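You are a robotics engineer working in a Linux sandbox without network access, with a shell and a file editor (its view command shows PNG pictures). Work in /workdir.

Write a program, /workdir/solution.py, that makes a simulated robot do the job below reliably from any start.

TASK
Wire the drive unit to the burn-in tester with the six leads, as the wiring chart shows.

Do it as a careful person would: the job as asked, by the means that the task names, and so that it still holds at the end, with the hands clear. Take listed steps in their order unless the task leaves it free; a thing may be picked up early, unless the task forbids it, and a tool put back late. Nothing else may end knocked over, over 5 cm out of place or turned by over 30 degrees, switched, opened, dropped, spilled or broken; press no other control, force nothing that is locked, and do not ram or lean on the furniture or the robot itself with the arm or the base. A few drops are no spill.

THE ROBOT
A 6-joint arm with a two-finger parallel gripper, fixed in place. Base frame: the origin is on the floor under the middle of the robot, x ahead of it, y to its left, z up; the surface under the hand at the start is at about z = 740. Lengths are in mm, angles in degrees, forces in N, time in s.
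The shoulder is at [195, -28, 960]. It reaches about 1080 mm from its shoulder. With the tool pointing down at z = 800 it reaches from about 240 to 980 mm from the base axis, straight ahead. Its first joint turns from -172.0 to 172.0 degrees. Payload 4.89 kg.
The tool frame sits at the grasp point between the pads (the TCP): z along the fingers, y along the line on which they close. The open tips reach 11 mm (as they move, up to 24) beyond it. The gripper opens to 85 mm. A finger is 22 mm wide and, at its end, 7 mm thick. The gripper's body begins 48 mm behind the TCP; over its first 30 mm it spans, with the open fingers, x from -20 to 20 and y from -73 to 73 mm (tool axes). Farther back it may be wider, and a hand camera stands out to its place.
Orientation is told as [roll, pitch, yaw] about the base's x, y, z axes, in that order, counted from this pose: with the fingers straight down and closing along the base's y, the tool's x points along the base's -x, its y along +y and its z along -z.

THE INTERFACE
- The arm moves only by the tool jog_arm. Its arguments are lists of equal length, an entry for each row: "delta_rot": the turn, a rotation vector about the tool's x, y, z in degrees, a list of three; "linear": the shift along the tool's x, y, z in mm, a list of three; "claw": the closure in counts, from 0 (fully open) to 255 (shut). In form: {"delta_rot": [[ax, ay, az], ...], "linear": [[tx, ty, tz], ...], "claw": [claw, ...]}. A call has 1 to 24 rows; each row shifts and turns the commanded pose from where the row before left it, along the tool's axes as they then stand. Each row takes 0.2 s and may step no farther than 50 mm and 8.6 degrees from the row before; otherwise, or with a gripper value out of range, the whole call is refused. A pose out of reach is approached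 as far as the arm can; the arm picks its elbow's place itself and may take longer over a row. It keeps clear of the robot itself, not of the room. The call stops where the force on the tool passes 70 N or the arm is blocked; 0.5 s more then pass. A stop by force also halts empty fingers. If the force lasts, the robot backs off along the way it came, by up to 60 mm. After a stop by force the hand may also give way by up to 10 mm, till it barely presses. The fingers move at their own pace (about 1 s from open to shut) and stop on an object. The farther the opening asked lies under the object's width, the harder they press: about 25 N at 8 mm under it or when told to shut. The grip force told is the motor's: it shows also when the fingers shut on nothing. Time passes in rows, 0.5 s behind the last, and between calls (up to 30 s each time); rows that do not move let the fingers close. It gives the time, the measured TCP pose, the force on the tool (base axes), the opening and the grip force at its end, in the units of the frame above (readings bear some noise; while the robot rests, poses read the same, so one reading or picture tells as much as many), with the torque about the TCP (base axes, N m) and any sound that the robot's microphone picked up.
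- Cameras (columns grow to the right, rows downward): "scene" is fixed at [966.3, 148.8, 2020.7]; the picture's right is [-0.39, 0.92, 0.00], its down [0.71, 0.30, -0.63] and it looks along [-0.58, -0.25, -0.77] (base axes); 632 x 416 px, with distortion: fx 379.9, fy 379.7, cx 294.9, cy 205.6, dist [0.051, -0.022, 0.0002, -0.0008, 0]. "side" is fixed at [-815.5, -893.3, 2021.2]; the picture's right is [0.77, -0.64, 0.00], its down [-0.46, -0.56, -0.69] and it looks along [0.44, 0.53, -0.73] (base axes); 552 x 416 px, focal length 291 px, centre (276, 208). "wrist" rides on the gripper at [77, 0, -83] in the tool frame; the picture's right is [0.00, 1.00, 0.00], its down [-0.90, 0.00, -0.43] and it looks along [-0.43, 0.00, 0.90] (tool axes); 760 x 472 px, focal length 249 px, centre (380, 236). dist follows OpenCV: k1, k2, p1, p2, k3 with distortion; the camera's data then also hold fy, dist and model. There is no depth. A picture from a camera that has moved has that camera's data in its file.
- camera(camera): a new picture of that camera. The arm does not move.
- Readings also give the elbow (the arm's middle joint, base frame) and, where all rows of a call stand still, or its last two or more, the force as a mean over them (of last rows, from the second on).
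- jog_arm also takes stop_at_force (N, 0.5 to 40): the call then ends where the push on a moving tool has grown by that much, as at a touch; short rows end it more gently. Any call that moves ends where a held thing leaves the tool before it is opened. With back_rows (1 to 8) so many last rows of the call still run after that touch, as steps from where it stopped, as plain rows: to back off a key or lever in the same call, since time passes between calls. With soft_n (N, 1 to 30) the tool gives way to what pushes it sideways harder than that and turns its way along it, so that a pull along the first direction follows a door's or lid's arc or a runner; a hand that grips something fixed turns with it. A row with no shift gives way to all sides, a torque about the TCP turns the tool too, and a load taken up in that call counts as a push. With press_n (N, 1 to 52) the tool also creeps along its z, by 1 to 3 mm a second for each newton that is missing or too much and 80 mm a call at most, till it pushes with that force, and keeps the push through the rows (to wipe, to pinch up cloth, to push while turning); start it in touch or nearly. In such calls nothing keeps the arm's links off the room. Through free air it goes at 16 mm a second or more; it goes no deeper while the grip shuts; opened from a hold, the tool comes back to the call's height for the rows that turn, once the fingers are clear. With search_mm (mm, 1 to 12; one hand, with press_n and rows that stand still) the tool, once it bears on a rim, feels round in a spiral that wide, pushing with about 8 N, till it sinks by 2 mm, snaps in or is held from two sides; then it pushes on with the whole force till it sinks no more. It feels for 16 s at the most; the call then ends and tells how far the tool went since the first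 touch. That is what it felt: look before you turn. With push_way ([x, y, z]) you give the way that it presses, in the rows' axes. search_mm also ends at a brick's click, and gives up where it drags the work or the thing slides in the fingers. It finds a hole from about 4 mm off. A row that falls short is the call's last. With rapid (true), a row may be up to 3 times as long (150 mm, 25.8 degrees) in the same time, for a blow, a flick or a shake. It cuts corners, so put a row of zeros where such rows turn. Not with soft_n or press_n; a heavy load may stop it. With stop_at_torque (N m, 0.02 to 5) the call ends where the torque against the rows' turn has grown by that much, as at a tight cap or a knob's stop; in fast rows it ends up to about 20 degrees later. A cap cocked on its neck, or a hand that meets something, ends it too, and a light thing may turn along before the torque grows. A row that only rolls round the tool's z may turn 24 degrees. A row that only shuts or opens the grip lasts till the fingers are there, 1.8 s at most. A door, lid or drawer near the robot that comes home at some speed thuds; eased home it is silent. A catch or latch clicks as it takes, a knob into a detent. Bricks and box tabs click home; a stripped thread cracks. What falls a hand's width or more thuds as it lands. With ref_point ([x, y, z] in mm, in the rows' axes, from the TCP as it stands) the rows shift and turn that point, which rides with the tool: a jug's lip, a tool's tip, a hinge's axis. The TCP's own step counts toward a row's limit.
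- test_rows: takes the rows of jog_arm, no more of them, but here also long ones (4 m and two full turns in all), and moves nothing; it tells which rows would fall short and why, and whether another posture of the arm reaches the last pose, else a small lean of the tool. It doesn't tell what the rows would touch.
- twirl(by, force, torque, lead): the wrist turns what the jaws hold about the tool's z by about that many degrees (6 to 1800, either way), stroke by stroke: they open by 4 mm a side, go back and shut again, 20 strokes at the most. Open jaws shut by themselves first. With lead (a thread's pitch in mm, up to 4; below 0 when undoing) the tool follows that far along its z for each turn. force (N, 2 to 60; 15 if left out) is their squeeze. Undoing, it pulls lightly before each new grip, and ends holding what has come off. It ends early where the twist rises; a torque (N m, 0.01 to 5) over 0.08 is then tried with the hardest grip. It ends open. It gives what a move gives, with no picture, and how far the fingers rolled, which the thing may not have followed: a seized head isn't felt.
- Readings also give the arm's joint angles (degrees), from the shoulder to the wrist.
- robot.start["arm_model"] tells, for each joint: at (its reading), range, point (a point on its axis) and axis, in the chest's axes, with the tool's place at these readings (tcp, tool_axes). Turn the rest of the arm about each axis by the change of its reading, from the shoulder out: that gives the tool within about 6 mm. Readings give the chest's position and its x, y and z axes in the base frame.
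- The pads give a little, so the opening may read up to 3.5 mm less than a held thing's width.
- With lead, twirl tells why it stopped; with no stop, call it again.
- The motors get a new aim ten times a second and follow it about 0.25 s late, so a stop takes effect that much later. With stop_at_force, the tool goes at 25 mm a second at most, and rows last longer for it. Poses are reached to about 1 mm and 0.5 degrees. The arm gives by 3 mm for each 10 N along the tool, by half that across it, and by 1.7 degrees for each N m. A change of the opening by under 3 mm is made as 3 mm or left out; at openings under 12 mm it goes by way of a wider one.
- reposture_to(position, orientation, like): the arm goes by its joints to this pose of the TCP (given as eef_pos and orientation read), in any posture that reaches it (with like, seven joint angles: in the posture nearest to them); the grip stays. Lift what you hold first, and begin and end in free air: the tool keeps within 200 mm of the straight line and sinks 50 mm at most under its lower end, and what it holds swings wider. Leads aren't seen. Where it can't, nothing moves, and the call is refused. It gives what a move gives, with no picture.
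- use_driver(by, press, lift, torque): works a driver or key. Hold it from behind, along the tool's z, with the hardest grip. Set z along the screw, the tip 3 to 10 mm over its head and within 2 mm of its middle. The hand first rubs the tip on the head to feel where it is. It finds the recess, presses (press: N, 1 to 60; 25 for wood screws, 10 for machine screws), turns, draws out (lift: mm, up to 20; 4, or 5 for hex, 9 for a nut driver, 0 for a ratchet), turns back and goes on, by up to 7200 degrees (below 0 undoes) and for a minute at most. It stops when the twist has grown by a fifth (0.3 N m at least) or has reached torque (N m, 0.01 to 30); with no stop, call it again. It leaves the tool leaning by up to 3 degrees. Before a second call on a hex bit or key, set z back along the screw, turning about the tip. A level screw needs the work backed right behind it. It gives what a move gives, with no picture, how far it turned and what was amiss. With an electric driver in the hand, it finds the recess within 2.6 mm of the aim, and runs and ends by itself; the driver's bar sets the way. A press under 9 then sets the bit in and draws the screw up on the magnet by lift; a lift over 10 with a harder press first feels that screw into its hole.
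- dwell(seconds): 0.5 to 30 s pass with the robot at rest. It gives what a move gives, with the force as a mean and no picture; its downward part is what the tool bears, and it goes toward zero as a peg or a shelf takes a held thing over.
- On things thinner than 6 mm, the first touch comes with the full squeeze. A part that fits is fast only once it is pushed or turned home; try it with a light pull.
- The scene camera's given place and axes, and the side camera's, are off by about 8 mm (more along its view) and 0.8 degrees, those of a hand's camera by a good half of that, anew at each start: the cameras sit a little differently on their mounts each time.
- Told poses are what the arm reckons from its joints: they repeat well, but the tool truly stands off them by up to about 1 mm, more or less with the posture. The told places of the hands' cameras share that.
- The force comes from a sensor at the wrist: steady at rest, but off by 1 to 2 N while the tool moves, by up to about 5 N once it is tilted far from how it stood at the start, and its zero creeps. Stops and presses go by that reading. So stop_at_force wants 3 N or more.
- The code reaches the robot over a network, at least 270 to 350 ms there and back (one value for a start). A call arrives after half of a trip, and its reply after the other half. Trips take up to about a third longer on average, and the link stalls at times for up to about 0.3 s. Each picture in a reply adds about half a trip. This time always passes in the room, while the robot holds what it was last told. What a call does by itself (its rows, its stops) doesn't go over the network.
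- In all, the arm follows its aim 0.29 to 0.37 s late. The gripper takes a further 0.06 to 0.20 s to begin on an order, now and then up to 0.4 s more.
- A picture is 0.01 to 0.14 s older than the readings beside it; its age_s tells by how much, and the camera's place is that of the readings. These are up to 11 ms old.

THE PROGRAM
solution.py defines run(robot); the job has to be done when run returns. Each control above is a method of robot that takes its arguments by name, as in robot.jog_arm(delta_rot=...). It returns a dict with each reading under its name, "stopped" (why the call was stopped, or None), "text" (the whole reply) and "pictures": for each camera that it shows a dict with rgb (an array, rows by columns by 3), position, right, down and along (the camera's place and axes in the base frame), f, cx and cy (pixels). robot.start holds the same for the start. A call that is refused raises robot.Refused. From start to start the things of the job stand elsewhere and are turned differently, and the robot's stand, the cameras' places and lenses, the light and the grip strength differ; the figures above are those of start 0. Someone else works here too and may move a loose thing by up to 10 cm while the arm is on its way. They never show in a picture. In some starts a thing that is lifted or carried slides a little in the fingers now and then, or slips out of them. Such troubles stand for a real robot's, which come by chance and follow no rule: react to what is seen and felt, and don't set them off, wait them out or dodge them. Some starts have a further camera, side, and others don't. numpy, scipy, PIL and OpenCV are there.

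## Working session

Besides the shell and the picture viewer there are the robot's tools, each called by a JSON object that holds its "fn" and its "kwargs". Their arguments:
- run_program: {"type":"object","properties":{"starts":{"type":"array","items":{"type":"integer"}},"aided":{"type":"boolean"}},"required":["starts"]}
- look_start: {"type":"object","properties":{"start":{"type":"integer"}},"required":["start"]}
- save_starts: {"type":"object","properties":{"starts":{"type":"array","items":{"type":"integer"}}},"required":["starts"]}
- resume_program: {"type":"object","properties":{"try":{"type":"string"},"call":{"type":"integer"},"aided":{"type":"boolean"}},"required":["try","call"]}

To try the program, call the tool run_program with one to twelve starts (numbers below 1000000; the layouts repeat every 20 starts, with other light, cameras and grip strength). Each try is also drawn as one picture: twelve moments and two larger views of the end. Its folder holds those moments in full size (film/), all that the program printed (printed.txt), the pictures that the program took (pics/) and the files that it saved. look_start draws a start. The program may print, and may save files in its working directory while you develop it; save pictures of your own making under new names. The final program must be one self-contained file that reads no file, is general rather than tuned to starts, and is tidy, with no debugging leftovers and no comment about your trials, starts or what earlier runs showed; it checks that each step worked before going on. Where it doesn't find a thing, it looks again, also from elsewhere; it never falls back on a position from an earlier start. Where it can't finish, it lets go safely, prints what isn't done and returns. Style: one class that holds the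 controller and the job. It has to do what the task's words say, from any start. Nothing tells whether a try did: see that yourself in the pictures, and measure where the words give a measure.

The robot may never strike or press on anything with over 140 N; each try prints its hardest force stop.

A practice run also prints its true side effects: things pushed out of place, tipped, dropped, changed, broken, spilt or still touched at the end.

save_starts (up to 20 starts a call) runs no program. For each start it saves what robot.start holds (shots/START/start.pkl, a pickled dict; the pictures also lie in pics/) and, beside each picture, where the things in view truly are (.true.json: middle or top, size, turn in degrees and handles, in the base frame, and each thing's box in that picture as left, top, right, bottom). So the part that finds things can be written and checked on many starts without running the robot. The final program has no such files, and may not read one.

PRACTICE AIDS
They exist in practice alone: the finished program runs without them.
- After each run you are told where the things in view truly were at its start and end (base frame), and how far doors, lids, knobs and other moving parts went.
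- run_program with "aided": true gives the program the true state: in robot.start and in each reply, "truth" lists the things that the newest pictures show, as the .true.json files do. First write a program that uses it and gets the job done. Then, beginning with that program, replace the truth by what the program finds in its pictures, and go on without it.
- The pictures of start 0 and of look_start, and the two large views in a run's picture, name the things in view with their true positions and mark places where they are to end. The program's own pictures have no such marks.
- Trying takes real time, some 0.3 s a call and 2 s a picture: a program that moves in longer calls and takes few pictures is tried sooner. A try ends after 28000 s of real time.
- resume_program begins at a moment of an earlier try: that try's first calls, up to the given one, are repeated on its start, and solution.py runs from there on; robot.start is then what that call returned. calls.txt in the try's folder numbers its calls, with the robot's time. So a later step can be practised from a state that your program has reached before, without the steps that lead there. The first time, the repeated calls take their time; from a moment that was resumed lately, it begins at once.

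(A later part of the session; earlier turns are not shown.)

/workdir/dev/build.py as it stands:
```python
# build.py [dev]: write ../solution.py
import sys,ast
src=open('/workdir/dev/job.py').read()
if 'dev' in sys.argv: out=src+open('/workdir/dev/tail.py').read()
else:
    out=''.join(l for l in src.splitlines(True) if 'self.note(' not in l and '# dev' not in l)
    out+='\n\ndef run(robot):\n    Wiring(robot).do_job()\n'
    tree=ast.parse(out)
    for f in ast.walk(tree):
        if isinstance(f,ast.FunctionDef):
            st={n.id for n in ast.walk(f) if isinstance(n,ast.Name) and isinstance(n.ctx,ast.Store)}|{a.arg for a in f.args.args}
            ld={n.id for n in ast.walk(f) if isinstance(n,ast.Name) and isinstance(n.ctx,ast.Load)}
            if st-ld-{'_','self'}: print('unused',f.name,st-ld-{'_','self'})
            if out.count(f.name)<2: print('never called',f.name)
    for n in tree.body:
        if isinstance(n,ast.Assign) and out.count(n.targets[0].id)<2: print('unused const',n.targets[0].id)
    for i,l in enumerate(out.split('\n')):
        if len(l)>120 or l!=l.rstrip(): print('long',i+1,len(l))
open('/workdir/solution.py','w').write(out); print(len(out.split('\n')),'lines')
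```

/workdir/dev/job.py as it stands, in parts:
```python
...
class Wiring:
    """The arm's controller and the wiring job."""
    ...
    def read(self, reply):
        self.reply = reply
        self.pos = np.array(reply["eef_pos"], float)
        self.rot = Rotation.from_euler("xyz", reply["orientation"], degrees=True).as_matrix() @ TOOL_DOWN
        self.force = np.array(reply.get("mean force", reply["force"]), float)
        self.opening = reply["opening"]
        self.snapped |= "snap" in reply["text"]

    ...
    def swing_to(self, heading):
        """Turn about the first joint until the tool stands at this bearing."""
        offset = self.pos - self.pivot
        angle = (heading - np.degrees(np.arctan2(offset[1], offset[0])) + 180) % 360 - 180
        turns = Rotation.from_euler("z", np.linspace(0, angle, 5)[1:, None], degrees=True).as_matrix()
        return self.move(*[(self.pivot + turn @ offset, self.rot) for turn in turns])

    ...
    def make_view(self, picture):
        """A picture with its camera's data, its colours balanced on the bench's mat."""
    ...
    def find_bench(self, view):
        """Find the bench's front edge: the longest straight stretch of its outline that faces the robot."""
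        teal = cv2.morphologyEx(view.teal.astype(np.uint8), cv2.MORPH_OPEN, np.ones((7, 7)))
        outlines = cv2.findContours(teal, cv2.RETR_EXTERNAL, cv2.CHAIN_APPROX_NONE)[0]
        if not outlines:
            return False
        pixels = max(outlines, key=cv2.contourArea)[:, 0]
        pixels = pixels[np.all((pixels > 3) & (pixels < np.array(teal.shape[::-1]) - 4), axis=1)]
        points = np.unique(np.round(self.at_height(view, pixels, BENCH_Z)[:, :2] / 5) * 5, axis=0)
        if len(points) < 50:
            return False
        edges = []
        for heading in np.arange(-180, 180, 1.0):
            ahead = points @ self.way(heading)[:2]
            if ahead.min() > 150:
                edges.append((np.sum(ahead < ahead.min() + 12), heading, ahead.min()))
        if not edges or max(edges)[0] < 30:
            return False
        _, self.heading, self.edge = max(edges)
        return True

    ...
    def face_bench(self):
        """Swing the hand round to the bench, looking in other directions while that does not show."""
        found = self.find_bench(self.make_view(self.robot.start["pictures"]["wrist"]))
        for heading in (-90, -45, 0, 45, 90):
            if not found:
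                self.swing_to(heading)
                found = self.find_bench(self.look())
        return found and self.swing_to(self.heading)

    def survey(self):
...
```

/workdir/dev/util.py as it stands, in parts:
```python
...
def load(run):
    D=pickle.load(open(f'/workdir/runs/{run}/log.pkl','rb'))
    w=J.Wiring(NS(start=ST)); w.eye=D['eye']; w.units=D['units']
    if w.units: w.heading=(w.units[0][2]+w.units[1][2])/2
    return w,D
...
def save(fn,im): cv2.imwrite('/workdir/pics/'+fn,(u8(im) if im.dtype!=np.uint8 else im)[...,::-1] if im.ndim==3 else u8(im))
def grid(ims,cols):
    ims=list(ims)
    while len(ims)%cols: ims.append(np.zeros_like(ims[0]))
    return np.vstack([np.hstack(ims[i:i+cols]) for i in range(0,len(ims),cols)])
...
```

```bash
cd /workdir; sed -n 780,1131p dev/job.py; cat dev/util.py; ls shots/916 shots/916/*
```

```text
        ahead = (seen.point - plug.point) @ self.way(plug.heading)
        self.note("pre", seen.score, ahead, left, seen.heading - plug.heading)
        if seen.score < 0.55 * plug.score or abs(left) > 4.5 or not -4 < ahead < 11.5:
            return None
        reached = self.lower(np.r_[self.pos[:2], pos[2]] + left * view.axes[:, 0], rot, height)
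        self.grip(0)
        view = self.look()
        self.note("grip", self.opening, self.force, height)
        if kind is DATA and kind.height - 1 < self.opening < kind.width + 3 and not self.holds(plug.colour):
            self.lay_down(plug, self.random.choice((-55, 55)))
        elif self.holds(plug.colour) and reached > height + 1.6:
            self.lay_down(plug)
        elif self.holds(plug.colour):
            return (self.along(plug, kind.nose) - view.told) @ view.axes * [0, 1, 1]
        return None

    def carry(self, view, plug, taken, goal, rot):
        """Carry the held plug to this pose of the tool, clear of the panels. True if it got there in the fingers.

        It is first pulled from under what lies over its nose, and goes high where it has a wired lead to climb.
        """
        kind = KINDS[plug.colour]
        nose_covered = self.clutter(view, taken, self.along(plug, kind.nose / 2 - 2), plug.heading, kind.nose + 4, 26)
        wired = cv2.dilate(self.wired_mask(view, plug.colour) * taken, np.ones((9, 9)))
        under_lead = self.sample(view, wired, self.trace(view, plug, 30)[None]).max() > 0.5
        start = self.pos - 24 * (nose_covered[0] > 20) * self.way(plug.heading) + 6 * UP
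        lifted = np.r_[start[:2], self.pos[2] + (110 if under_lead or self.misses[plug.colour] else 56)]
        clear = lifted - max(85 - self.before_panels(start), 0) * self.way(self.heading)
        over = np.r_[goal[:2] + 0.1 * (clear - goal)[:2], clear[2]]
        self.note("carry", nose_covered[0] > 20, under_lead)
        return self.ease((start, None), (lifted, None), (clear, None), (over, rot), (goal, rot),
                         limit=min(6 + self.setbacks[plug.colour], 16)) and self.holds(plug.colour)

    def lay_down(self, plug, roll=0.0):
        """Put the held plug down on a free spot near where it lay; with a roll, tip it over from its edge."""
        right, out = (a.ravel() for a in np.meshgrid(np.arange(-400.0, 400, 12), np.arange(130.0, 290, 12)))
        spots = self.panel_point(self.middle, right, BENCH_Z + 6 - SOCKET_Z, out)
        others = [mask > 0.55 for name, mask in self.overview.masks.items() if name != plug.colour]
        cost = self.poor_place(self.overview, np.max(others, 0).astype(np.float32), spots, self.heading) \
            + np.linalg.norm(spots - plug.point, axis=1) / 40 \
            + np.maximum(120 - self.slack(plug.colour, spots, 42), 0) / 4
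        spot = spots[cost.argmin()]
        pos, rot = self.grasp_pose(spot, self.heading)
        away = self.pos - 22 * self.way(self.bearing(-self.rot[:, 0])) + 4 * UP
        self.note("lay down", plug.colour, pos, cost.min(), roll)
        lifted = np.r_[away[:2], max(away[2], pos[2] + 56)]
        if self.ease((away, None), (lifted, None), (pos + 56 * UP, rot), (pos + 15 * UP, rot)) and roll:
            rot = self.attitude(self.heading, TILT, roll)
            self.move((spot + 22 * UP - 18 * rot[:, 2], rot))
        else:
            self.move((np.r_[self.pos[:2], pos[2] - 2], None), step=3, stop_at_force=3.5)

    def in_socket(self, number):
        """Whether the socket holds the gripped plug against a little push to either side."""
        middle, sideways = self.pos, self.way(self.units[number][2] + 90)
        held = [not self.move((middle + shift * sideways, None), step=1.5, stop_at_force=4) for shift in (6, -6)]
        self.note("wiggle", held, (self.pos - middle) @ sideways)
        self.move((middle, None))
        return all(held)

    def insert(self, colour, number, touch):
        """Push the held plug in, feeling for the hole and rocking it where it sticks. True if the socket holds it."""
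        inward = self.way(self.units[number][2])
        press = dict(press_n=22, push_way=(self.rot.T @ inward).tolist())
        self.snapped = False
        self.move((touch - 7 * inward, None), step=3)
        self.move((self.pos + (KINDS[colour].nose + 20) * inward, None), step=2, stop_at_force=20)
        self.note("push", (self.pos - touch) @ inward, self.snapped, self.opening, self.force)
        if self.holds(colour) and not self.snapped and (self.pos - touch) @ inward < 4:
            self.move(rest=4, search_mm=8, **press)
            self.note("search", (self.pos - touch) @ inward, self.snapped, self.opening, self.pos - touch)
        for height in (0, -3, 3, 0):
            if self.snapped or not self.holds(colour) or (self.pos - touch) @ inward < 2.5:
                break
            self.move((np.r_[self.pos[:2], touch[2] + height], None), step=0.6, rest=2, **press)
            self.note("rock", (self.pos - touch) @ inward, self.snapped, self.opening, self.force)
        return self.snapped or (self.holds(colour) and (self.pos - touch) @ inward > 6 and self.in_socket(number))

    def plug_in(self, view, plug, taken, number):
        """Take the plug and push it into its socket of this unit. True if it snapped home."""
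        colour, kind = plug.colour, KINDS[plug.colour]
        tip = self.pick(plug, OVER_CABLES if kind is DATA and self.crowding(view, plug, taken) > 8 else 0.0)
        if tip is None:
            return False
        socket, inward = self.socket(colour, number), self.way(self.units[number][2])
        rot = self.attitude(self.units[number][2], TILT)
        front = socket - 10 * inward - rot @ (self.rot.T @ (self.along(plug, kind.nose) - self.pos) * [1, 0, 1])
        arrived = self.carry(view, plug, taken, front - 45 * inward + 22 * UP, rot)
        self.look()  # dev
        self.note("stage", self.opening, self.force, False)
        if arrived and self.ease((front - 3 * inward + 18 * UP, rot), (front, rot), limit=8 + self.setbacks[colour]):
            view = self.look()
            touch = self.pos + socket - (view.told + view.axes @ tip)
            self.note("front", self.opening, self.force, touch - front - 10 * inward)
            if self.insert(colour, number, touch):
                return self.snapped and (self.pos - touch) @ inward > kind.nose - 3
        if self.opening > 3:
            self.lay_down(plug)
        return False

    def push_home(self, colour, number, gap):
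        """Grip a plug that stands this far out of its socket, and push it home."""
        kind, heading = KINDS[colour], self.units[number][2]
        pos, rot = self.grasp_pose(self.socket(colour, number, gap + kind.grip), heading, SOCKET_Z - 8)
        self.set_gap(kind.width + 9)
        self.move((np.r_[pos[:2], TRAVEL_Z + 15] - 15 * self.way(heading), rot), (pos + 30 * UP, rot))
        self.move((pos, rot), step=4, stop_at_force=6)
        self.grip(0)
        if self.holds(colour):
            self.move((self.pos + (gap + 22) * self.way(heading), None), step=2, stop_at_force=30)
        self.note("home", colour, number, gap, (self.pos - pos) @ self.way(heading), self.snapped, self.opening)
        self.grip(kind.width + 6)
        self.move((self.pos - 4 * self.way(heading), None))
        self.let_go()

    def trailing(self, joints, ways):
        """How a cable with these joints trails, 10 mm by 10 mm, as its first is pulled along each of the ways."""
        links = np.linalg.norm(np.diff(joints, axis=0), axis=1)
        rope = np.repeat(joints[:, None], len(ways), 1)
        for _ in range(22):
            rope = rope.copy()
            rope[0] += 10 * ways
            for k, link in enumerate(links):
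                vector = rope[k + 1] - rope[k]
                rope[k + 1] = rope[k] + vector * link / np.linalg.norm(vector, axis=1, keepdims=True)
            yield rope

    def draws(self, view, plug, chain):
        """The ways to pinch a plug's cable and pull it so that the plug trails to a free spot, each with its cost."""
        if len(chain) < 11:
            return
        taken = self.obstacles(view, plug, chain)
        snags = taken * (0.1 + 0.9 * self.wired_mask(view, plug.colour))
        seated_ends = [self.socket(plug.colour, number, 42) for number in self.filled(plug.colour)]
        directions = np.arange(0, 360, 15.0)
        ways = self.way(directions)
        for index in range(8 if plug.score else 16, len(chain) - 2, 2):
            pinch, heading = chain[index], self.bearing(chain[index - 2] - chain[index + 2])
            if abs(heading - self.heading) > 100:
                heading -= np.sign(heading - self.heading) * 180
            shown = self.sample(view, view.masks[plug.colour], chain[None, index - 1:index + 2] - 3 * UP).min()
            if shown < 0.3 or not self.hand_fits(pinch, heading):
                continue
            effort = index / 12 + max(index - 22, 0) / 6 + max(20 - self.from_edge(pinch), 0) \
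                + self.clutter(view, taken, pinch, heading, 26, 32)[0] / 5 \
                + self.clutter(view, snags, pinch, heading, 44, 48)[0] / 30 \
                + 15 * sum(np.linalg.norm(pinch - tried) < 15 for tried in self.pinches) \
                + 20 * sum(np.linalg.norm(pinch - end) < 90 for end in seated_ends)
            joints = chain[np.round(np.linspace(index, 2, 1 + round((index - 2) / 4))).astype(int)]
            for rope in self.trailing(joints, ways):
                hand, tail = rope[0], rope[-1]
                effort = effort + 0.15 + self.clutter(view, snags, hand + 11 * ways, directions, 8, 28) / 10
                headings = self.bearing(tail - rope[-2])
                turn = (self.bearing(rope[1] - hand) - self.bearing(joints[1] - joints[0]) + 180) % 360 - 180
                cost = effort + self.poor_place(view, taken, tail - 7 * self.way(headings), headings) \
                    + np.maximum(30 - self.slack(plug.colour, hand, 6 * index), 0) \
                    + np.maximum(90 - self.before_panels(hand), 0) + np.maximum(75 - self.from_edge(hand), 0) / 5
                cost[(ways @ (joints[1] - joints[0]) > 0) | (np.linalg.norm(tail - joints[-1], axis=1) < 20)
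                     | (self.before_panels(hand) < 50) | (self.from_edge(hand) < 40)
                     | ~self.wrist_turns(hand, heading + turn)] = np.inf
                best = cost.argmin()
                if np.isfinite(cost[best]):
                    yield Draw(cost[best], pinch, heading, hand[best], heading + turn[best])

    def draw_out(self, plug):
        """Pull a plug that the fingers cannot get at into the open by its cable."""
        view = self.look_down(self.along(plug, -70) - 45 * self.way(self.heading), 310)
        options = list(self.draws(view, plug, self.trace(view, plug, 52)))
        if all(option.cost > 20 for option in options):
            options += self.draws(view, plug, self.bridge(view, plug))
        draw = min(options, key=lambda option: option.cost, default=None)
        self.note("draw", plug, draw)
        if draw is None:
            return
        self.pinches.append(draw.pinch)
        self.set_gap(15)
        pos, rot = self.grasp_pose(draw.pinch, draw.heading)
        if self.move((np.r_[pos[:2], TRAVEL_Z], rot), (pos + 45 * UP, rot)):
            self.lower(pos, rot, 0.0)
            self.grip(0)
            self.note("pinch", self.opening)
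            if 1 < self.opening < 6:
                pos, rot = self.grasp_pose(draw.end, draw.end_heading)
                self.ease((self.pos + 14 * UP, None), (pos + 15 * UP, rot), (pos + 4 * UP, rot),
                          limit=min(5 + self.setbacks[plug.colour] / 3, 9), step=3.5)
                self.note("drawn", self.pos - pos, self.opening)
        self.look()  # dev
        way_back = (draw.pinch - self.pos) * [1, 1, 0]
        self.let_go(way_back * 20 / max(np.linalg.norm(way_back), 20))

    # ------------------------------------------------------------ the job
    def arc_distance(self, colour, points):
        """How near this lead, once wired, will come to the points."""
        left, right = (self.socket(colour, number, 45) for number in (0, 1))
        sag = np.sqrt(max((LEAD_LENGTH - 90) ** 2 - np.sum((right - left) ** 2), 0)) / 2
        apex = (left + right) / 2 - sag * self.way(self.heading)
        arc = np.r_[np.linspace(self.socket(colour, 0), left, 5), np.linspace(left, apex, 25),
                    np.linspace(apex, right, 25), np.linspace(right, self.socket(colour, 1), 5)]
        return cdist(arc[:, :2], points[:, :2]).min()

    def choose_lead(self, view):
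        """The lead to work on: one that is begun, or else the first in the order that buries the others least.

        A stubborn lead waits for its next turn.
        """
        patience = min(self.setbacks[colour] // 8 for colour in self.loose)
        plugs = {colour: pair for colour, pair in self.loose.items() if self.setbacks[colour] // 8 == patience}
        if self.current in plugs:
            return self.current
        for colour, pair in plugs.items():
            if len(pair) == 1:
                return colour
        cables = {colour: np.concatenate([self.trace(view, plug, 44) for plug in plugs[colour]]) for colour in plugs}
        wired = [colour for colour in self.plan if not self.open_sockets(colour)]
        covers, crowds, crosses, tangled = {}, {}, {}, {}
        for a, b in itertools.product(self.plan, plugs):
            crosses[a, b] = self.arc_distance(a, cables[b]) < 15
            if a in plugs:
                tangled[a, b] = cdist(cables[a], cables[b]).min() < 5
                distances = np.array([self.arc_distance(a, self.along(plug, [-19])) for plug in plugs[b]])
                covers[a, b] = np.exp(-(distances / 30) ** 2)
                crowds[a, b] = np.array([min(self.crowding(view, plug, view.masks[a]) / 60, 1) for plug in plugs[b]])

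        def trouble(order):
            total = 0.0
            for i, b in enumerate(order):
                earlier, later = list(order[:i]), order[i + 1:]
                hindrance = np.zeros(2) + sum(covers[a, b] for a in earlier) + sum(crowds[a, b] for a in later)
                dragged = any(tangled[a, b] for a in earlier)
                depth = dragged + sum(dragged or crosses[a, b] for a in wired + earlier)
                total += np.sum(hindrance ** 0.8) + 0.15 * depth ** 2 - 0.02 * i * (self.plan[b][1] - self.plan[b][0])
            return total

        self.note("order", min(itertools.permutations(plugs), key=trouble))
        return min(itertools.permutations(plugs), key=trouble)[0]

    def choose_plug(self, view, colour):
        """The plug to take and its unit. Its cable should not cross the other plug; a free, near plug goes first."""
        pair = self.loose[colour]
        if len(pair) == 1:
            return pair[0], self.open_sockets(colour)[0]
        facing = sum(self.way(plug.heading) for plug in pair) + 0.5 * self.way(self.heading)
        pair = sorted(pair, key=lambda plug: np.cross(plug.point, facing)[2])

        def rank(number):
            plug, socket = pair[number], self.socket(colour, number)
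            room = (socket - pair[1 - number].point) @ self.way(self.heading + 90 - 180 * number)
            free = self.can_take(view, plug, self.obstacles(view, plug, self.trace(view, plug, 11)))
            return room < 0 and self.setbacks[colour] < 2, not free, room < 60, abs(room)

        number = min((0, 1), key=rank)
        return pair[number], number

    def find_loose_plugs(self):
        """The plugs on the bench by colour. Where none shows, look from other places."""
        self.set_gap(85)
        plugs = {}
        for right, out in ((0, 160), (0, 260), (-220, 170), (220, 170)):
            self.overview = self.look_down(self.panel_point(self.middle, right, 0, out), 345)
            for colour in filter(self.open_sockets, self.plan):
                found = self.find_plugs(self.overview, colour)
                if len(found) < len(self.open_sockets(colour)):
                    found += filter(None, [self.hidden_plug(self.overview, colour, found)])
                if found:
                    plugs[colour] = found
            if plugs:
                break
        return plugs

    def work_on(self, plug, number):
        """Plug this plug in, or else bring it to where it can be taken. True if it snapped home."""
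        colour = plug.colour
        view = self.look_down(plug.point, 225)
        reach = 25 if plug.score else 70
        near = [seen for seen in self.find_plugs(view, colour) if np.linalg.norm(seen.point - plug.point) < reach]
        self.note("plug", plug, number, near)
        plug = min(near, key=lambda seen: np.linalg.norm(seen.point - plug.point), default=plug)
        taken = self.obstacles(view, plug, self.trace(view, plug, 11))
        if near and self.misses[colour] < 2 and self.can_take(view, plug, taken):
            home = self.plug_in(view, plug, taken, number)
            self.misses[colour] += 1
            self.let_go()
            return home
        self.misses[colour] = min(self.misses[colour], 1)
        self.draw_out(plug)
        return False

    def seat_gaps(self, number):
        """Look at this unit from above. Gives how far each plug in it stands out."""
        self.set_gap(85)
        view = self.look_down(self.panel_point(self.units[number], 0, 0, 5), 235)
        gaps = {colour: self.seat_gap(view, colour, number) for colour in self.plan}
        gaps = {colour: gap for colour, gap in gaps.items() if gap is not None}
        home = np.clip(np.median(list(gaps.values()) or 0), 0.25, 1.75)
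        return {colour: gap - home for colour, gap in gaps.items()}

    def inspect(self, number):
        """Push home the plugs that stand out of this unit, and note which then sit home. True if any was pushed."""
        gaps = self.seat_gaps(number)
        proud = [colour for colour, gap in gaps.items() if gap > 0.8]
        for colour in proud:
            self.push_home(colour, number, gaps[colour])
        if proud:
            gaps = self.seat_gaps(number)
        self.seated -= {(colour, number) for colour in self.plan}
        self.seated |= {(colour, number) for colour, gap in gaps.items() if gap < 1.9}
        return bool(proud)

    def wire(self):
        """Seat plug after plug. Both units are inspected after any setback and at the end."""
        for _ in range(MOST_STEPS):
            self.loose = self.find_loose_plugs()
            smooth = False
            if self.loose:
                colour = self.current = self.choose_lead(self.overview)
                plug, number = self.choose_plug(self.overview, colour)
                smooth = self.work_on(plug, number)
                self.setbacks[colour] += 1
                if smooth:
                    self.seated.add((colour, number))
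                    self.setbacks[colour] = self.misses[colour] = 0
                    self.pinches.clear()
            if not smooth or len(self.seated) == 12:
                self.inspect(0)
                if self.inspect(1):
                    self.inspect(0)
            if len(self.seated) == 12:
                return

    def finish(self):
        """Let go of whatever is held, take the hand clear and tell what is left undone."""
        if not self.plan:
            print("Nothing is wired: the bench, the units or the wiring chart could not be made out.")
            return
        if self.claw == 255:
            self.move((np.r_[self.pos[:2], BENCH_Z + FINGER_END], None), step=5, stop_at_force=4)
        if self.claw == 255 or self.pos[2] < TRAVEL_Z - 20:
            self.let_go()
        self.move((self.panel_point(self.middle, 0, 270, 150), self.attitude(self.heading)))
        for colour in self.plan:
            for number in self.open_sockets(colour):
                print(f"Not done: the {colour} lead is not home in the {('left', 'right')[number]} unit.")
        if len(self.seated) == 12:
            print("All six leads are wired as the chart shows.")

    def do_job(self):
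        try:
            if self.face_bench() and self.survey() and self.read_chart():
                self.wire()
        except Exception as error:
            print(f"The job was broken off: {error!r}")
        self.finish()
import sys,pickle,glob,json,importlib.util,numpy as np,cv2,time
from types import SimpleNamespace as NS
np.set_printoptions(precision=2,suppress=True,linewidth=200)
spec=importlib.util.spec_from_file_location('job','/workdir/dev/job.py');J=importlib.util.module_from_spec(spec);spec.loader.exec_module(J)
ST=pickle.load(open('/workdir/shots/0/start.pkl','rb'))
def load(run):
    D=pickle.load(open(f'/workdir/runs/{run}/log.pkl','rb'))
    w=J.Wiring(NS(start=ST)); w.eye=D['eye']; w.units=D['units']
    if w.units: w.heading=(w.units[0][2]+w.units[1][2])/2
    return w,D
def truth(s):
    T={}
    for f in glob.glob(f'/workdir/shots/{s%20}/pics/*.true.json'):
        for t in json.load(open(f))['things']: T[(t['name'],tuple(t['centre']))]=t
    return [(k[0].split()[0],np.array(t['centre']),t['yaw']+90) for k,t in T.items() if 'plug' in k[0]]
def u8(x,g=1): return np.clip(x*255*g,0,255).astype('u1')
def save(fn,im): cv2.imwrite('/workdir/pics/'+fn,(u8(im) if im.dtype!=np.uint8 else im)[...,::-1] if im.ndim==3 else u8(im))
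def grid(ims,cols):
    ims=list(ims)
    while len(ims)%cols: ims.append(np.zeros_like(ims[0]))
    return np.vstack([np.hstack(ims[i:i+cols]) for i in range(0,len(ims),cols)])
RUNS=[f'007_start{s}' for s in (0,1,2,4,6,7,8,10,11,15,17)]
shots/916/start.pkl

shots/916:
pics
start.pkl

shots/916/pics:
000_scene.json
000_scene.png
000_scene.true.json
000_side.json
000_side.png
000_side.true.json
000_wrist.json
000_wrist.png
000_wrist.true.json
```

```bash
cd /workdir/dev; cat > t20.py <<'E'
from util import *
import os
rows=[]
ims=[]
for d in sorted(glob.glob('/workdir/shots/*'),key=lambda p:int(os.path.basename(p))):
    s=int(os.path.basename(d)); st=pickle.load(open(d+'/start.pkl','rb'))
    w=J.Wiring(NS(start=st)); v=w.make_view(st['pictures']['wrist']); ok=w.find_bench(v)
    rows.append((s%20,s,ok,round(float(w.heading),1),round(float(w.edge),1),round(float(v.teal.mean()),2)))
    if not ok or s in (16,936,956):
        raw=st['pictures']['wrist']['rgb']
        ims+= [raw,np.dstack([v.teal.astype('u1')*255]*3)]
rows.sort()
for k in range(20): print(k,[r[1:] for r in rows if r[0]==k])
save('t1.png',cv2.resize(grid(ims,2),None,fx=.7,fy=.7))
E
python3 t20.py
```

```text
0 [(0, True, -45.0, 473.8, 0.23), (900, True, -45.0, 484.4, 0.26), (920, True, -45.0, 473.8, 0.24), (940, True, -45.0, 477.3, 0.26)]
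1 [(1, True, -45.0, 480.8, 0.3), (901, True, -45.0, 480.8, 0.25), (921, True, -45.0, 477.3, 0.23), (941, True, -45.0, 484.4, 0.31)]
2 [(2, True, -45.0, 381.8, 0.28), (902, True, -45.0, 367.7, 0.32), (922, True, -45.0, 371.2, 0.29), (942, True, -45.0, 371.2, 0.27)]
3 [(3, True, -45.0, 431.3, 0.37), (903, True, -46.0, 416.3, 0.27), (923, True, -45.0, 424.3, 0.26), (943, True, -45.0, 427.8, 0.27)]
4 [(4, True, -45.0, 477.3, 0.23), (904, True, -45.0, 477.3, 0.22), (924, True, -45.0, 473.8, 0.27), (944, True, -45.0, 480.8, 0.21)]
5 [(5, True, -45.0, 364.2, 0.24), (905, True, -46.0, 368.3, 0.31), (925, True, -45.0, 378.3, 0.26), (945, True, -45.0, 381.8, 0.29)]
6 [(6, True, -45.0, 523.3, 0.27), (906, True, -45.0, 523.3, 0.2), (926, True, -45.0, 526.8, 0.23), (946, True, -45.0, 523.3, 0.26)]
7 [(7, True, -45.0, 381.8, 0.36), (907, True, -45.0, 374.8, 0.25), (927, True, -45.0, 378.3, 0.38), (947, True, -45.0, 374.8, 0.3)]
8 [(8, True, -45.0, 470.2, 0.24), (908, True, -45.0, 473.8, 0.18), (928, True, -45.0, 477.3, 0.24), (948, True, -45.0, 477.3, 0.24)]
9 [(9, True, -45.0, 424.3, 0.23), (909, True, -45.0, 420.7, 0.2), (929, True, -45.0, 424.3, 0.23), (949, True, -45.0, 420.7, 0.31)]
10 [(10, True, -45.0, 325.3, 0.24), (910, True, -45.0, 321.7, 0.24), (930, True, -45.0, 314.7, 0.4), (950, True, -45.0, 325.3, 0.28)]
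11 [(11, True, -45.0, 328.8, 0.28), (911, True, -45.0, 328.8, 0.27), (931, True, -45.0, 325.3, 0.23), (951, True, -45.0, 332.3, 0.28)]
12 [(12, True, -45.0, 332.3, 0.22), (912, True, -45.0, 311.1, 0.43), (932, True, -45.0, 325.3, 0.26), (952, True, -45.0, 325.3, 0.34)]
13 [(13, True, -46.0, 375.0, 0.29), (913, True, -45.0, 374.8, 0.36), (933, True, -45.0, 364.2, 0.39), (953, True, -45.0, 388.9, 0.38)]
14 [(14, True, -45.0, 371.2, 0.31), (914, True, -46.0, 388.4, 0.41), (934, True, -44.0, 367.9, 0.31), (954, True, -45.0, 374.8, 0.29)]
15 [(15, True, -45.0, 325.3, 0.28), (915, True, -45.0, 335.9, 0.26), (935, True, -45.0, 332.3, 0.31), (955, True, -45.0, 328.8, 0.3)]
16 [(16, True, -45.0, 374.8, 0.22), (916, False, 0.0, 0.0, 0.37), (936, True, -45.0, 371.2, 0.28), (956, True, -45.0, 378.3, 0.31)]
17 [(17, True, -44.0, 465.8, 0.24), (917, True, -45.0, 473.8, 0.25), (937, True, -45.0, 480.8, 0.2), (957, True, -44.0, 468.8, 0.24)]
18 [(18, True, -46.0, 431.8, 0.27), (918, True, -45.0, 427.8, 0.3), (938, True, -45.0, 427.8, 0.26), (958, True, -45.0, 417.2, 0.31)]
19 [(19, True, -45.0, 371.2, 0.19), (919, True, -45.0, 374.8, 0.36), (939, True, -45.0, 378.3, 0.22), (959, True, -45.0, 381.8, 0.26)]
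```

View /workdir/pics/t1.png

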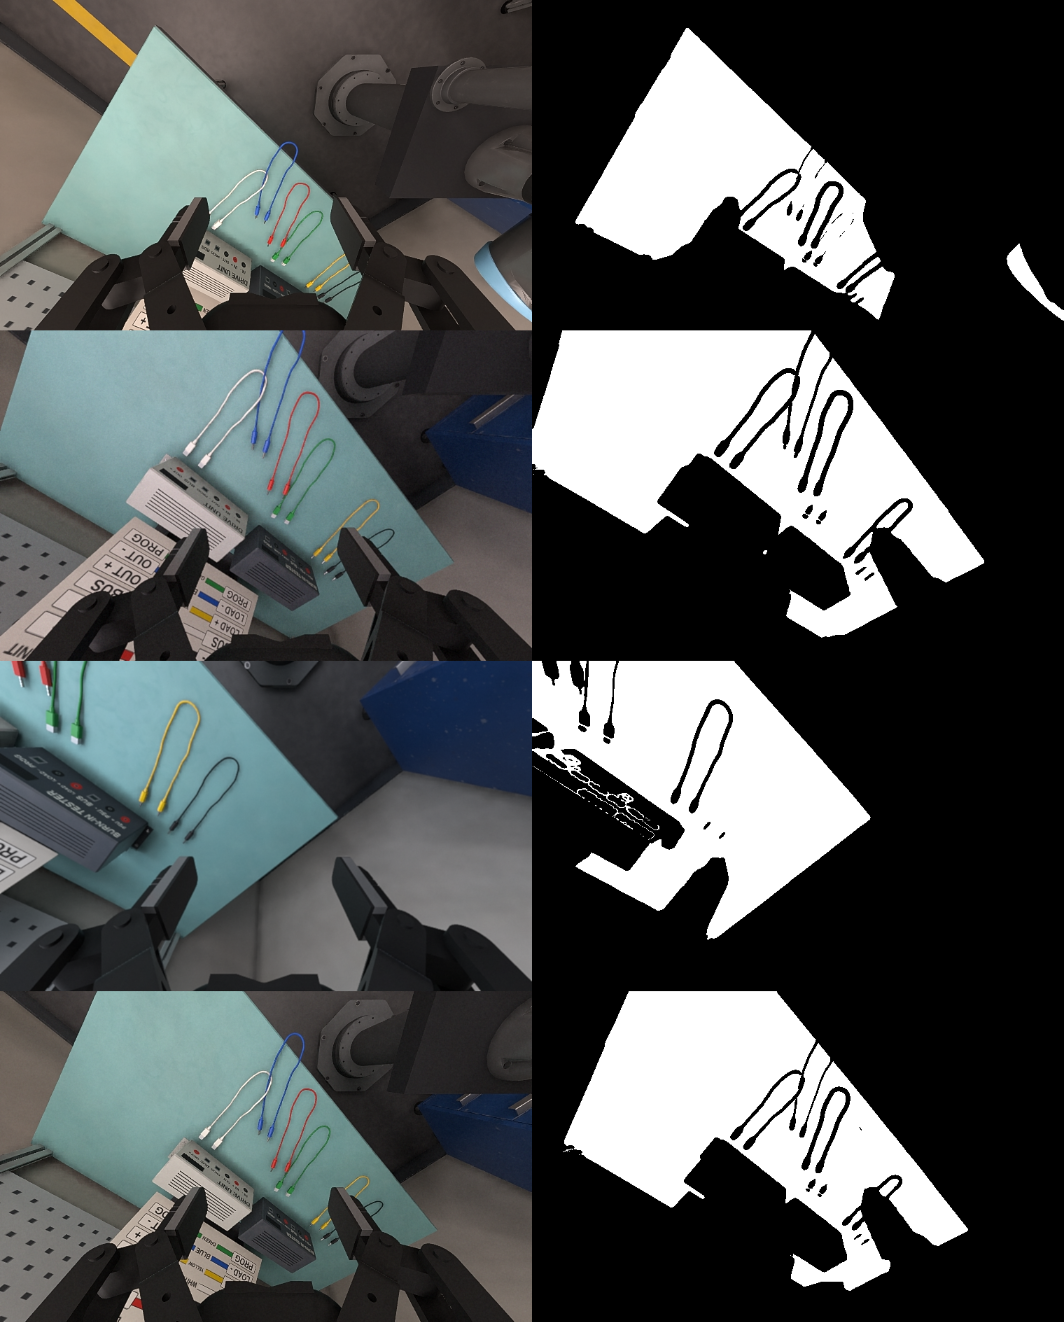

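```bash
cd /workdir/dev; cp job.py job_019.py; python3 - <<'E'
s=open('job.py').read()
s=s.replace("""        teal = cv2.morphologyEx(view.teal.astype(np.uint8), cv2.MORPH_OPEN, np.ones((7, 7)))
        outlines = cv2.findContours(teal, cv2.RETR_EXTERNAL, cv2.CHAIN_APPROX_NONE)[0]
""","""        teal = cv2.morphologyEx(view.teal.astype(np.uint8), cv2.MORPH_OPEN, np.ones((7, 7)))
        teal = cv2.morphologyEx(teal, cv2.MORPH_CLOSE, np.ones((15, 15)))  # across the cables
        outlines = cv2.findContours(teal, cv2.RETR_EXTERNAL, cv2.CHAIN_APPROX_NONE)[0]
""")
s=s.replace("""        return found and self.swing_to(self.heading)
""","""        if found:
            self.swing_to(self.heading)
        return found
""")
open('job.py','w').write(s)
E
python3 t20.py; python3 - <<'E'
import pickle,glob,os,numpy as np
for d in sorted(glob.glob('/workdir/shots/*'),key=lambda p:int(os.path.basename(p))):
    st=pickle.load(open(d+'/start.pkl','rb')); print(os.path.basename(d),np.round(st['eef_pos']),np.round(st['orientation']),end=' | ')
E
```

```text
0 [(0, True, -45.0, 473.8, 0.23), (900, True, -45.0, 480.8, 0.26), (920, True, -45.0, 473.8, 0.24), (940, True, -45.0, 477.3, 0.26)]
1 [(1, True, -45.0, 480.8, 0.3), (901, True, -45.0, 480.8, 0.25), (921, True, -45.0, 473.8, 0.23), (941, True, -45.0, 484.4, 0.31)]
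2 [(2, True, -45.0, 381.8, 0.28), (902, True, -45.0, 367.7, 0.32), (922, True, -45.0, 371.2, 0.29), (942, True, -45.0, 371.2, 0.27)]
3 [(3, True, -45.0, 431.3, 0.37), (903, True, -46.0, 416.3, 0.27), (923, True, -46.0, 414.7, 0.26), (943, True, -45.0, 427.8, 0.27)]
4 [(4, True, -45.0, 477.3, 0.23), (904, True, -45.0, 477.3, 0.22), (924, True, -45.0, 473.8, 0.27), (944, True, -45.0, 480.8, 0.21)]
5 [(5, True, -45.0, 364.2, 0.24), (905, True, -46.0, 368.3, 0.31), (925, True, -45.0, 378.3, 0.26), (945, True, -46.0, 372.3, 0.29)]
6 [(6, True, -45.0, 523.3, 0.27), (906, True, -45.0, 523.3, 0.2), (926, True, -45.0, 526.8, 0.23), (946, True, -45.0, 523.3, 0.26)]
7 [(7, True, -45.0, 381.8, 0.36), (907, True, -45.0, 374.8, 0.25), (927, True, -45.0, 378.3, 0.38), (947, True, -45.0, 374.8, 0.3)]
8 [(8, True, -45.0, 470.2, 0.24), (908, True, -45.0, 473.8, 0.18), (928, True, -45.0, 477.3, 0.24), (948, True, -45.0, 477.3, 0.24)]
9 [(9, True, -45.0, 424.3, 0.23), (909, True, -45.0, 420.7, 0.2), (929, True, -45.0, 424.3, 0.23), (949, True, -45.0, 417.2, 0.31)]
10 [(10, True, -45.0, 325.3, 0.24), (910, True, -45.0, 321.7, 0.24), (930, True, -45.0, 314.7, 0.4), (950, True, -45.0, 325.3, 0.28)]
11 [(11, True, -45.0, 328.8, 0.28), (911, True, -45.0, 328.8, 0.27), (931, True, -45.0, 325.3, 0.23), (951, True, -45.0, 332.3, 0.28)]
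12 [(12, True, -45.0, 332.3, 0.22), (912, True, -45.0, 311.1, 0.43), (932, True, -45.0, 325.3, 0.26), (952, True, -45.0, 325.3, 0.34)]
13 [(13, True, -46.0, 375.0, 0.29), (913, True, -45.0, 374.8, 0.36), (933, True, -45.0, 364.2, 0.39), (953, True, -45.0, 388.9, 0.38)]
14 [(14, True, -45.0, 371.2, 0.31), (914, True, -46.0, 388.4, 0.41), (934, True, -44.0, 367.9, 0.31), (954, True, -45.0, 374.8, 0.29)]
15 [(15, True, -45.0, 325.3, 0.28), (915, True, -45.0, 335.9, 0.26), (935, True, -45.0, 332.3, 0.31), (955, True, -45.0, 328.8, 0.3)]
16 [(16, True, -45.0, 374.8, 0.22), (916, True, -45.0, 367.7, 0.37), (936, True, -45.0, 371.2, 0.28), (956, True, -45.0, 374.8, 0.31)]
17 [(17, True, -44.0, 465.8, 0.24), (917, True, -45.0, 473.8, 0.25), (937, True, -45.0, 480.8, 0.2), (957, True, -44.0, 468.8, 0.24)]
18 [(18, True, -46.0, 431.8, 0.27), (918, True, -45.0, 427.8, 0.3), (938, True, -45.0, 427.8, 0.26), (958, True, -45.0, 417.2, 0.31)]
19 [(19, True, -45.0, 371.2, 0.19), (919, True, -45.0, 374.8, 0.36), (939, True, -45.0, 374.8, 0.22), (959, True, -45.0, 381.8, 0.26)]
0 [  74. -603. 1072.] [0. 0. 0.] | 1 [ 491. -270. 1052.] [-0.  0. -0.] | 2 [ 489. -340. 1062.] [ 0. -0.  0.] | 3 [ 495. -403. 1036.] [-0.  0.  0.] | 4 [ 556. -171. 1132.] [0. 0. 0.] | 5 [ 531. -139. 1125.] [0. 0. 0.] | 6 [ 353. -287. 1036.] [-0.  0. -0.] | 7 [ 252. -373. 1062.] [ 0. -0.  0.] | 8 [ 598.  -64. 1056.] [0. 0. 0.] | 9 [ 512. -157. 1100.] [0. 0. 0.] | 10 [ 555.  -77. 1116.] [0. 0. 0.] | 11 [ 559.  -38. 1061.] [0. 0. 0.] | 12 [-125. -766. 1027.] [0. 0. 0.] | 13 [ 468.  -83. 1038.] [-0. -0.  0.] | 14 [  74. -437. 1083.] [0. 0. 0.] | 15 [ 558.  -47. 1053.] [0. 0. 0.] | 16 [ -16. -513. 1064.] [0. 0. 0.] | 17 [ 222. -590. 1095.] [0. 0. 0.] | 18 [ 369. -358. 1131.] [0. 0. 0.] | 19 [  51. -558. 1109.] [0. 0. 0.]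 | 900 [ 438. -334. 1133.] [ 0.  0. -0.] | 901 [ 452. -197. 1074.] [-0.  0.  0.] | 902 [ 146. -535. 1134.] [0. 0. 0.] | 903 [ 573.  -72. 1052.] [0. 0. 0.] | 904 [ 555.  -42. 1123.] [0. 0. 0.] | 905 [ 158. -538. 1133.] [-0. -0.  0.] | 906 [ 168. -524. 1121.] [ 0.  0. -0.] | 907 [ 559.  -47. 1097.] [0. 0. 0.] | 908 [  50. -561. 1054.] [ 0.  0. -0.] | 909 [   4. -485. 1118.] [ 0.  0. -0.] | 910 [ 531. -181. 1130.] [ 0. -0. -0.] | 911 [ 465.  -67. 1040.] [-0. -0.  0.] | 912 [ 210. -496. 1038.] [-0.  0.  0.] | 913 [ 257. -372. 1046.] [0. 0. 0.] | 914 [ 285. -561. 1057.] [0. 0. 0.] | 915 [ 588. -211. 1085.] [-0. -0.  0.] | 916 [ 270. -510. 1098.] [0. 0. 0.] | 917 [ 468. -141. 1045.] [0. 0. 0.] | 918 [ 342. -365. 1039.] [-0.  0.  0.] | 919 [ 339. -350. 1075.] [0. 0. 0.] | 920 [ 459. -259. 1128.] [0. 0. 0.] | 921 [ 482.  -83. 1036.] [0. 0. 0.] | 922 [ 469. -358. 1096.] [0. 0. 0.] | 923 [ 584.  -96. 1084.] [0. 0. 0.] | 924 [ 375. -296. 1080.] [0. 0. 0.] | 925 [ 437.  -82. 1044.] [ 0.  0. -0.] | 926 [ 417. -172. 1081.] [-0.  0.  0.] | 927 [ 194. -495. 1036.] [0. 0. 0.] | 928 [ 515. -165. 1093.] [0. 0. 0.] | 929 [ 608. -128. 1134.] [0. 0. 0.] | 930 [ 165. -540. 1062.] [ 0. -0. -0.] | 931 [ 579.   52. 1109.] [ 0. -0. -0.] | 932 [ -98. -770. 1005.] [0. 0. 0.] | 933 [ 253. -539. 1074.] [0. 0. 0.] | 934 [ 473. -368. 1068.] [0. 0. 0.] | 935 [ 579. -113. 1030.] [0. 0. 0.] | 936 [ 557.  -66. 1071.] [0. 0. 0.] | 937 [ 131. -571. 1052.] [ 0. -0. -0.] | 938 [ 405. -257. 1107.] [-0.  0.  0.] | 939 [ 110. -538. 1121.] [0. 0. 0.] | 940 [  92. -579. 1064.] [0. 0. 0.] | 941 [ 289. -535. 1114.] [0. 0. 0.] | 942 [ 383. -250. 1087.] [-0.  0.  0.] | 943 [ 207. -576. 1105.] [-0.  0.  0.] | 944 [ 557.  -63. 1135.] [0. 0. 0.] | 945 [ 583.  -72. 1054.] [0. 0. 0.] | 946 [ 393. -259. 1060.] [0. 0. 0.] | 947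 [ 417. -240. 1110.] [0. 0. 0.] | 948 [ 541. -148. 1121.] [-0. -0.  0.] | 949 [ 230. -368. 1086.] [0. 0. 0.] | 950 [ 512.  -46. 1035.] [0. 0. 0.] | 951 [ 535. -208. 1077.] [0. 0. 0.] | 952 [ 108. -447. 1109.] [0. 0. 0.] | 953 [ 344. -504. 1073.] [ 0.  0. -0.] | 954 [  58. -550. 1055.] [0. 0. 0.] | 955 [ 511. -394. 1096.] [-0.  0.  0.] | 956 [ 197. -525. 1130.] [-0.  0. -0.] | 957 [ 178. -430. 1080.] [-0.  0.  0.] | 958 [  70. -620. 1055.] [-0.  0. -0.] | 959 [ 588. -242. 1080.] [0. 0. 0.] | 
```

```bash
cd /workdir/dev; cat tail.py; python3 build.py dev; cat >> ../solution.py <<'E'


_find_bench = Wiring.find_bench
_calls = []
def _blind_first(self, view):
    _calls.append(1)
    ok = False if len(_calls) <= 2 else _find_bench(self, view)
    print("find_bench", len(_calls), ok, self.heading, self.edge, self.pos)
    return ok
Wiring.find_bench = _blind_first
E
tail -20 ../solution.py
```

```text
import pickle, traceback
class Dev(Wiring):
    def __init__(s,r):
        s.log=[]; s.notes=[]; s.calls=0; super().__init__(r)
    def read(s,reply):
        s.calls+=1; super().read(reply)
    last_truth=None
    def look(s):
        r=s.robot.camera(camera='wrist'); s.last_truth=r.get('truth'); return s.make_view(r['pictures']['wrist'])
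    def make_view(s,pic):
        s.log.append(dict(pic=pic,p=s.pos,R=s.rot,opening=s.opening,truth=s.last_truth,seated=set(s.seated),t=s.reply['time_s'],call=s.calls+len(s.log))); return super().make_view(pic)
    def note(s,*a):
        def f(x):
            if isinstance(x,(float,np.floating)): return f'{x:.2f}' if abs(x)<5 else f'{x:.1f}'
            if isinstance(x,(list,tuple,np.ndarray)): return '['+' '.join(f(y) for y in x)+']'
            return str(x)
        s.notes.append(f"{s.reply['time_s']:.0f}s p{len(s.log)-1} c{s.calls+len(s.log)-2} "+' '.join(f(x) for x in a))
def run(robot):
    w=Dev(robot)
    try:
        if w.face_bench() and w.survey() and w.read_chart():
            w.note(w.eye,w.plan); w.wire()
        w.finish()
        print(len(w.seated),'seated')
    except Exception: traceback.print_exc()
    finally:
        open('notes.txt','w').write('\n'.join(w.notes)+'\n')
        pickle.dump(dict(log=w.log,eye=w.eye,units=w.units,plan=w.plan),open('log.pkl','wb'))
1165 lines
    w=Dev(robot)
    try:
        if w.face_bench() and w.survey() and w.read_chart():
            w.note(w.eye,w.plan); w.wire()
        w.finish()
        print(len(w.seated),'seated')
    except Exception: traceback.print_exc()
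    finally:
        open('notes.txt','w').write('\n'.join(w.notes)+'\n')
        pickle.dump(dict(log=w.log,eye=w.eye,units=w.units,plan=w.plan),open('log.pkl','wb'))


_find_bench = Wiring.find_bench
_calls = []
def _blind_first(self, view):
    _calls.append(1)
    ok = False if len(_calls) <= 2 else _find_bench(self, view)
    print("find_bench", len(_calls), ok, self.heading, self.edge, self.pos)
    return ok
Wiring.find_bench = _blind_first
```

{"fn": "run_program", "kwargs": {"starts": [916,932,936]}}

```text
start 916: the program ran to its end; ended at 1194 s after 540 calls; force stops 0; side effects: none; picture: runs/022_start916/film.png
truly, at the start (base frame, mm): red test lead middle [250.0, -444.0, 742.0]; red test plug middle [388.0, -464.0, 746.0], turned -107.0 degrees; red test plug middle [375.0, -506.0, 746.0], turned -107.0 degrees; black test lead middle [595.0, -196.0, 742.0]; black test plug middle [713.0, -270.0, 746.0], turned -131.0 degrees; black test plug middle [684.0, -303.0, 746.0], turned -131.0 degrees; white test lead middle [191.0, -589.0, 743.0]; white test plug middle [303.0, -669.0, 745.0], turned -134.0 degrees; white test plug middle [273.0, -701.0, 745.0], turned -135.0 degrees; yellow test lead middle [505.0, -262.0, 742.0]; yellow test plug middle [632.0, -319.0, 746.0], turned -123.0 degrees; yellow test plug middle [608.0, -356.0, 746.0], turned -123.0 degrees; blue test lead middle [134.0, -490.0, 743.0]; blue test plug middle [276.0, -516.0, 746.0], turned -108.0 degrees; blue test plug middle [255.0, -544.0, 746.0], turned -101.0 degrees; green test lead middle [342.0, -404.0, 742.0]
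truly, at the end (base frame, mm): red test lead middle [457.0, -422.0, 759.0]; red test plug middle [643.0, -381.0, 780.0], turned -135.0 degrees; red test plug middle [412.0, -612.0, 780.0], turned -135.0 degrees; black test lead middle [438.0, -417.0, 759.0]; black test plug middle [617.0, -407.0, 780.0], turned -135.0 degrees; black test plug middle [438.0, -586.0, 780.0], turned -135.0 degrees; white test lead middle [402.0, -496.0, 769.0]; white test plug middle [591.0, -431.0, 780.0], turned -135.0 degrees; white test plug middle [335.0, -687.0, 780.0], turned -135.0 degrees; yellow test lead middle [371.0, -526.0, 769.0]; yellow test plug middle [566.0, -458.0, 780.0], turned -135.0 degrees; yellow test plug middle [310.0, -713.0, 780.0], turned -135.0 degrees; blue test lead middle [367.0, -483.0, 760.0]; blue test plug middle [541.0, -483.0, 780.0], turned -135.0 degrees; blue test plug middle [387.0, -637.0, 780.0], turned -135.0 degrees; green test lead middle [351.0, -497.0, 757.0]
find_bench 1 False 0.0 0.0 [ 270.2 -509.6 1097.5]
find_bench 2 False 0.0 0.0 [  59.8 -551.5 1098.1]
find_bench 3 True -45.0 367.6955262170047 [ 450.7 -388.9 1096.9]
All six leads are wired as the chart shows.
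12 seated

start 932: the program ran to its end; ended at 21 s after 10 calls; force stops 0; side effects: none; picture: runs/022_start932/film.png
truly, at the start (base frame, mm): red test lead middle [286.0, -366.0, 744.0]; red test plug middle [337.0, -504.0, 746.0], turned -172.0 degrees; black test lead middle [475.0, -150.0, 742.0]; black test plug middle [557.0, -264.0, 746.0], turned -153.0 degrees; black test plug middle [518.0, -283.0, 746.0], turned -153.0 degrees; white test lead middle [106.0, -579.0, 743.0]; white test plug middle [165.0, -705.0, 745.0], turned -163.0 degrees; white test plug middle [122.0, -715.0, 745.0], turned -164.0 degrees; yellow test lead middle [386.0, -237.0, 742.0]; yellow test plug middle [484.0, -336.0, 746.0], turned -144.0 degrees; yellow test plug middle [449.0, -362.0, 746.0], turned -144.0 degrees; blue test lead middle [62.0, -500.0, 743.0]; blue test plug middle [200.0, -517.0, 746.0], turned -113.0 degrees; blue test plug middle [189.0, -559.0, 746.0], turned -103.0 degrees; green test lead middle [243.0, -364.0, 743.0]; green test plug middle [377.0, -396.0, 746.0], turned -109.0 degrees
truly, at the end (base frame, mm): red test lead middle [286.0, -366.0, 744.0]; red test plug middle [337.0, -504.0, 746.0], turned -172.0 degrees; black test lead middle [475.0, -150.0, 742.0]; black test plug middle [557.0, -264.0, 746.0], turned -153.0 degrees; black test plug middle [518.0, -283.0, 746.0], turned -153.0 degrees; white test lead middle [106.0, -579.0, 743.0]; white test plug middle [165.0, -705.0, 745.0], turned -163.0 degrees; white test plug middle [122.0, -715.0, 745.0], turned -164.0 degrees; yellow test lead middle [386.0, -237.0, 742.0]; yellow test plug middle [484.0, -336.0, 746.0], turned -144.0 degrees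; yellow test plug middle [449.0, -362.0, 746.0], turned -144.0 degrees; blue test lead middle [62.0, -500.0, 743.0]; blue test plug middle [200.0, -517.0, 746.0], turned -113.0 degrees; blue test plug middle [189.0, -559.0, 746.0], turned -103.0 degrees; green test lead middle [243.0, -364.0, 743.0]; green test plug middle [377.0, -396.0, 746.0], turned -109.0 degrees
find_bench 1 False 0.0 0.0 [ -97.9 -770.  1004.9]
find_bench 2 False 0.0 0.0 [  59.8 -786.3 1005. ]
find_bench 3 False 0.0 0.0 [ 616.1 -555.1 1006.7]
find_bench 4 False 0.0 0.0 [ 8.4620e+02 -2.0000e-01  1.0077e+03]
find_bench 5 False 0.0 0.0 [ 615.5  556.  1009.3]
find_bench 6 False 0.0 0.0 [  59.7  786.4 1010.9]
Nothing is wired: the bench, the units or the wiring chart could not be made out.
0 seated

start 936: the program ran to its end; ended at 1008 s after 465 calls; force stops 0; side effects: none; picture: runs/022_start936/film.png
truly, at the start (base frame, mm): red test lead middle [250.0, -444.0, 742.0]; red test plug middle [389.0, -464.0, 746.0], turned -107.0 degrees; red test plug middle [376.0, -506.0, 746.0], turned -107.0 degrees; black test lead middle [595.0, -196.0, 742.0]; black test plug middle [713.0, -270.0, 746.0], turned -131.0 degrees; black test plug middle [685.0, -303.0, 746.0], turned -131.0 degrees; white test lead middle [191.0, -589.0, 743.0]; white test plug middle [303.0, -669.0, 745.0], turned -134.0 degrees; white test plug middle [273.0, -701.0, 745.0], turned -135.0 degrees; yellow test lead middle [505.0, -262.0, 742.0]; yellow test plug middle [632.0, -319.0, 746.0], turned -123.0 degrees; yellow test plug middle [608.0, -356.0, 746.0], turned -123.0 degrees; blue test lead middle [134.0, -490.0, 743.0]; green test lead middle [342.0, -404.0, 742.0]; green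 test plug middle [473.0, -450.0, 745.0], turned -118.0 degrees; green test plug middle [452.0, -488.0, 745.0], turned -118.0 degrees
truly, at the end (base frame, mm): red test lead middle [449.0, -431.0, 760.0]; red test plug middle [643.0, -381.0, 780.0], turned -134.0 degrees; red test plug middle [412.0, -612.0, 780.0], turned -135.0 degrees; black test lead middle [436.0, -423.0, 760.0]; black test plug middle [617.0, -407.0, 780.0], turned -135.0 degrees; black test plug middle [438.0, -586.0, 780.0], turned -135.0 degrees; white test lead middle [401.0, -497.0, 770.0]; white test plug middle [591.0, -432.0, 780.0], turned -135.0 degrees; white test plug middle [335.0, -687.0, 780.0], turned -135.0 degrees; yellow test lead middle [373.0, -519.0, 770.0]; yellow test plug middle [566.0, -457.0, 780.0], turned -135.0 degrees; yellow test plug middle [310.0, -713.0, 780.0], turned -135.0 degrees; blue test lead middle [371.0, -476.0, 759.0]; blue test plug middle [541.0, -483.0, 780.0], turned -135.0 degrees; blue test plug middle [387.0, -637.0, 780.0], turned -135.0 degrees; green test lead middle [379.0, -495.0, 759.0]
find_bench 1 False 0.0 0.0 [ 556.7  -65.5 1071.2]
find_bench 2 False 0.0 0.0 [  59.3 -500.6 1071.6]
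find_bench 3 True -45.0 371.23106012293744 [ 414.4 -353.6 1070.2]
All six leads are wired as the chart shows.
12 seated
```

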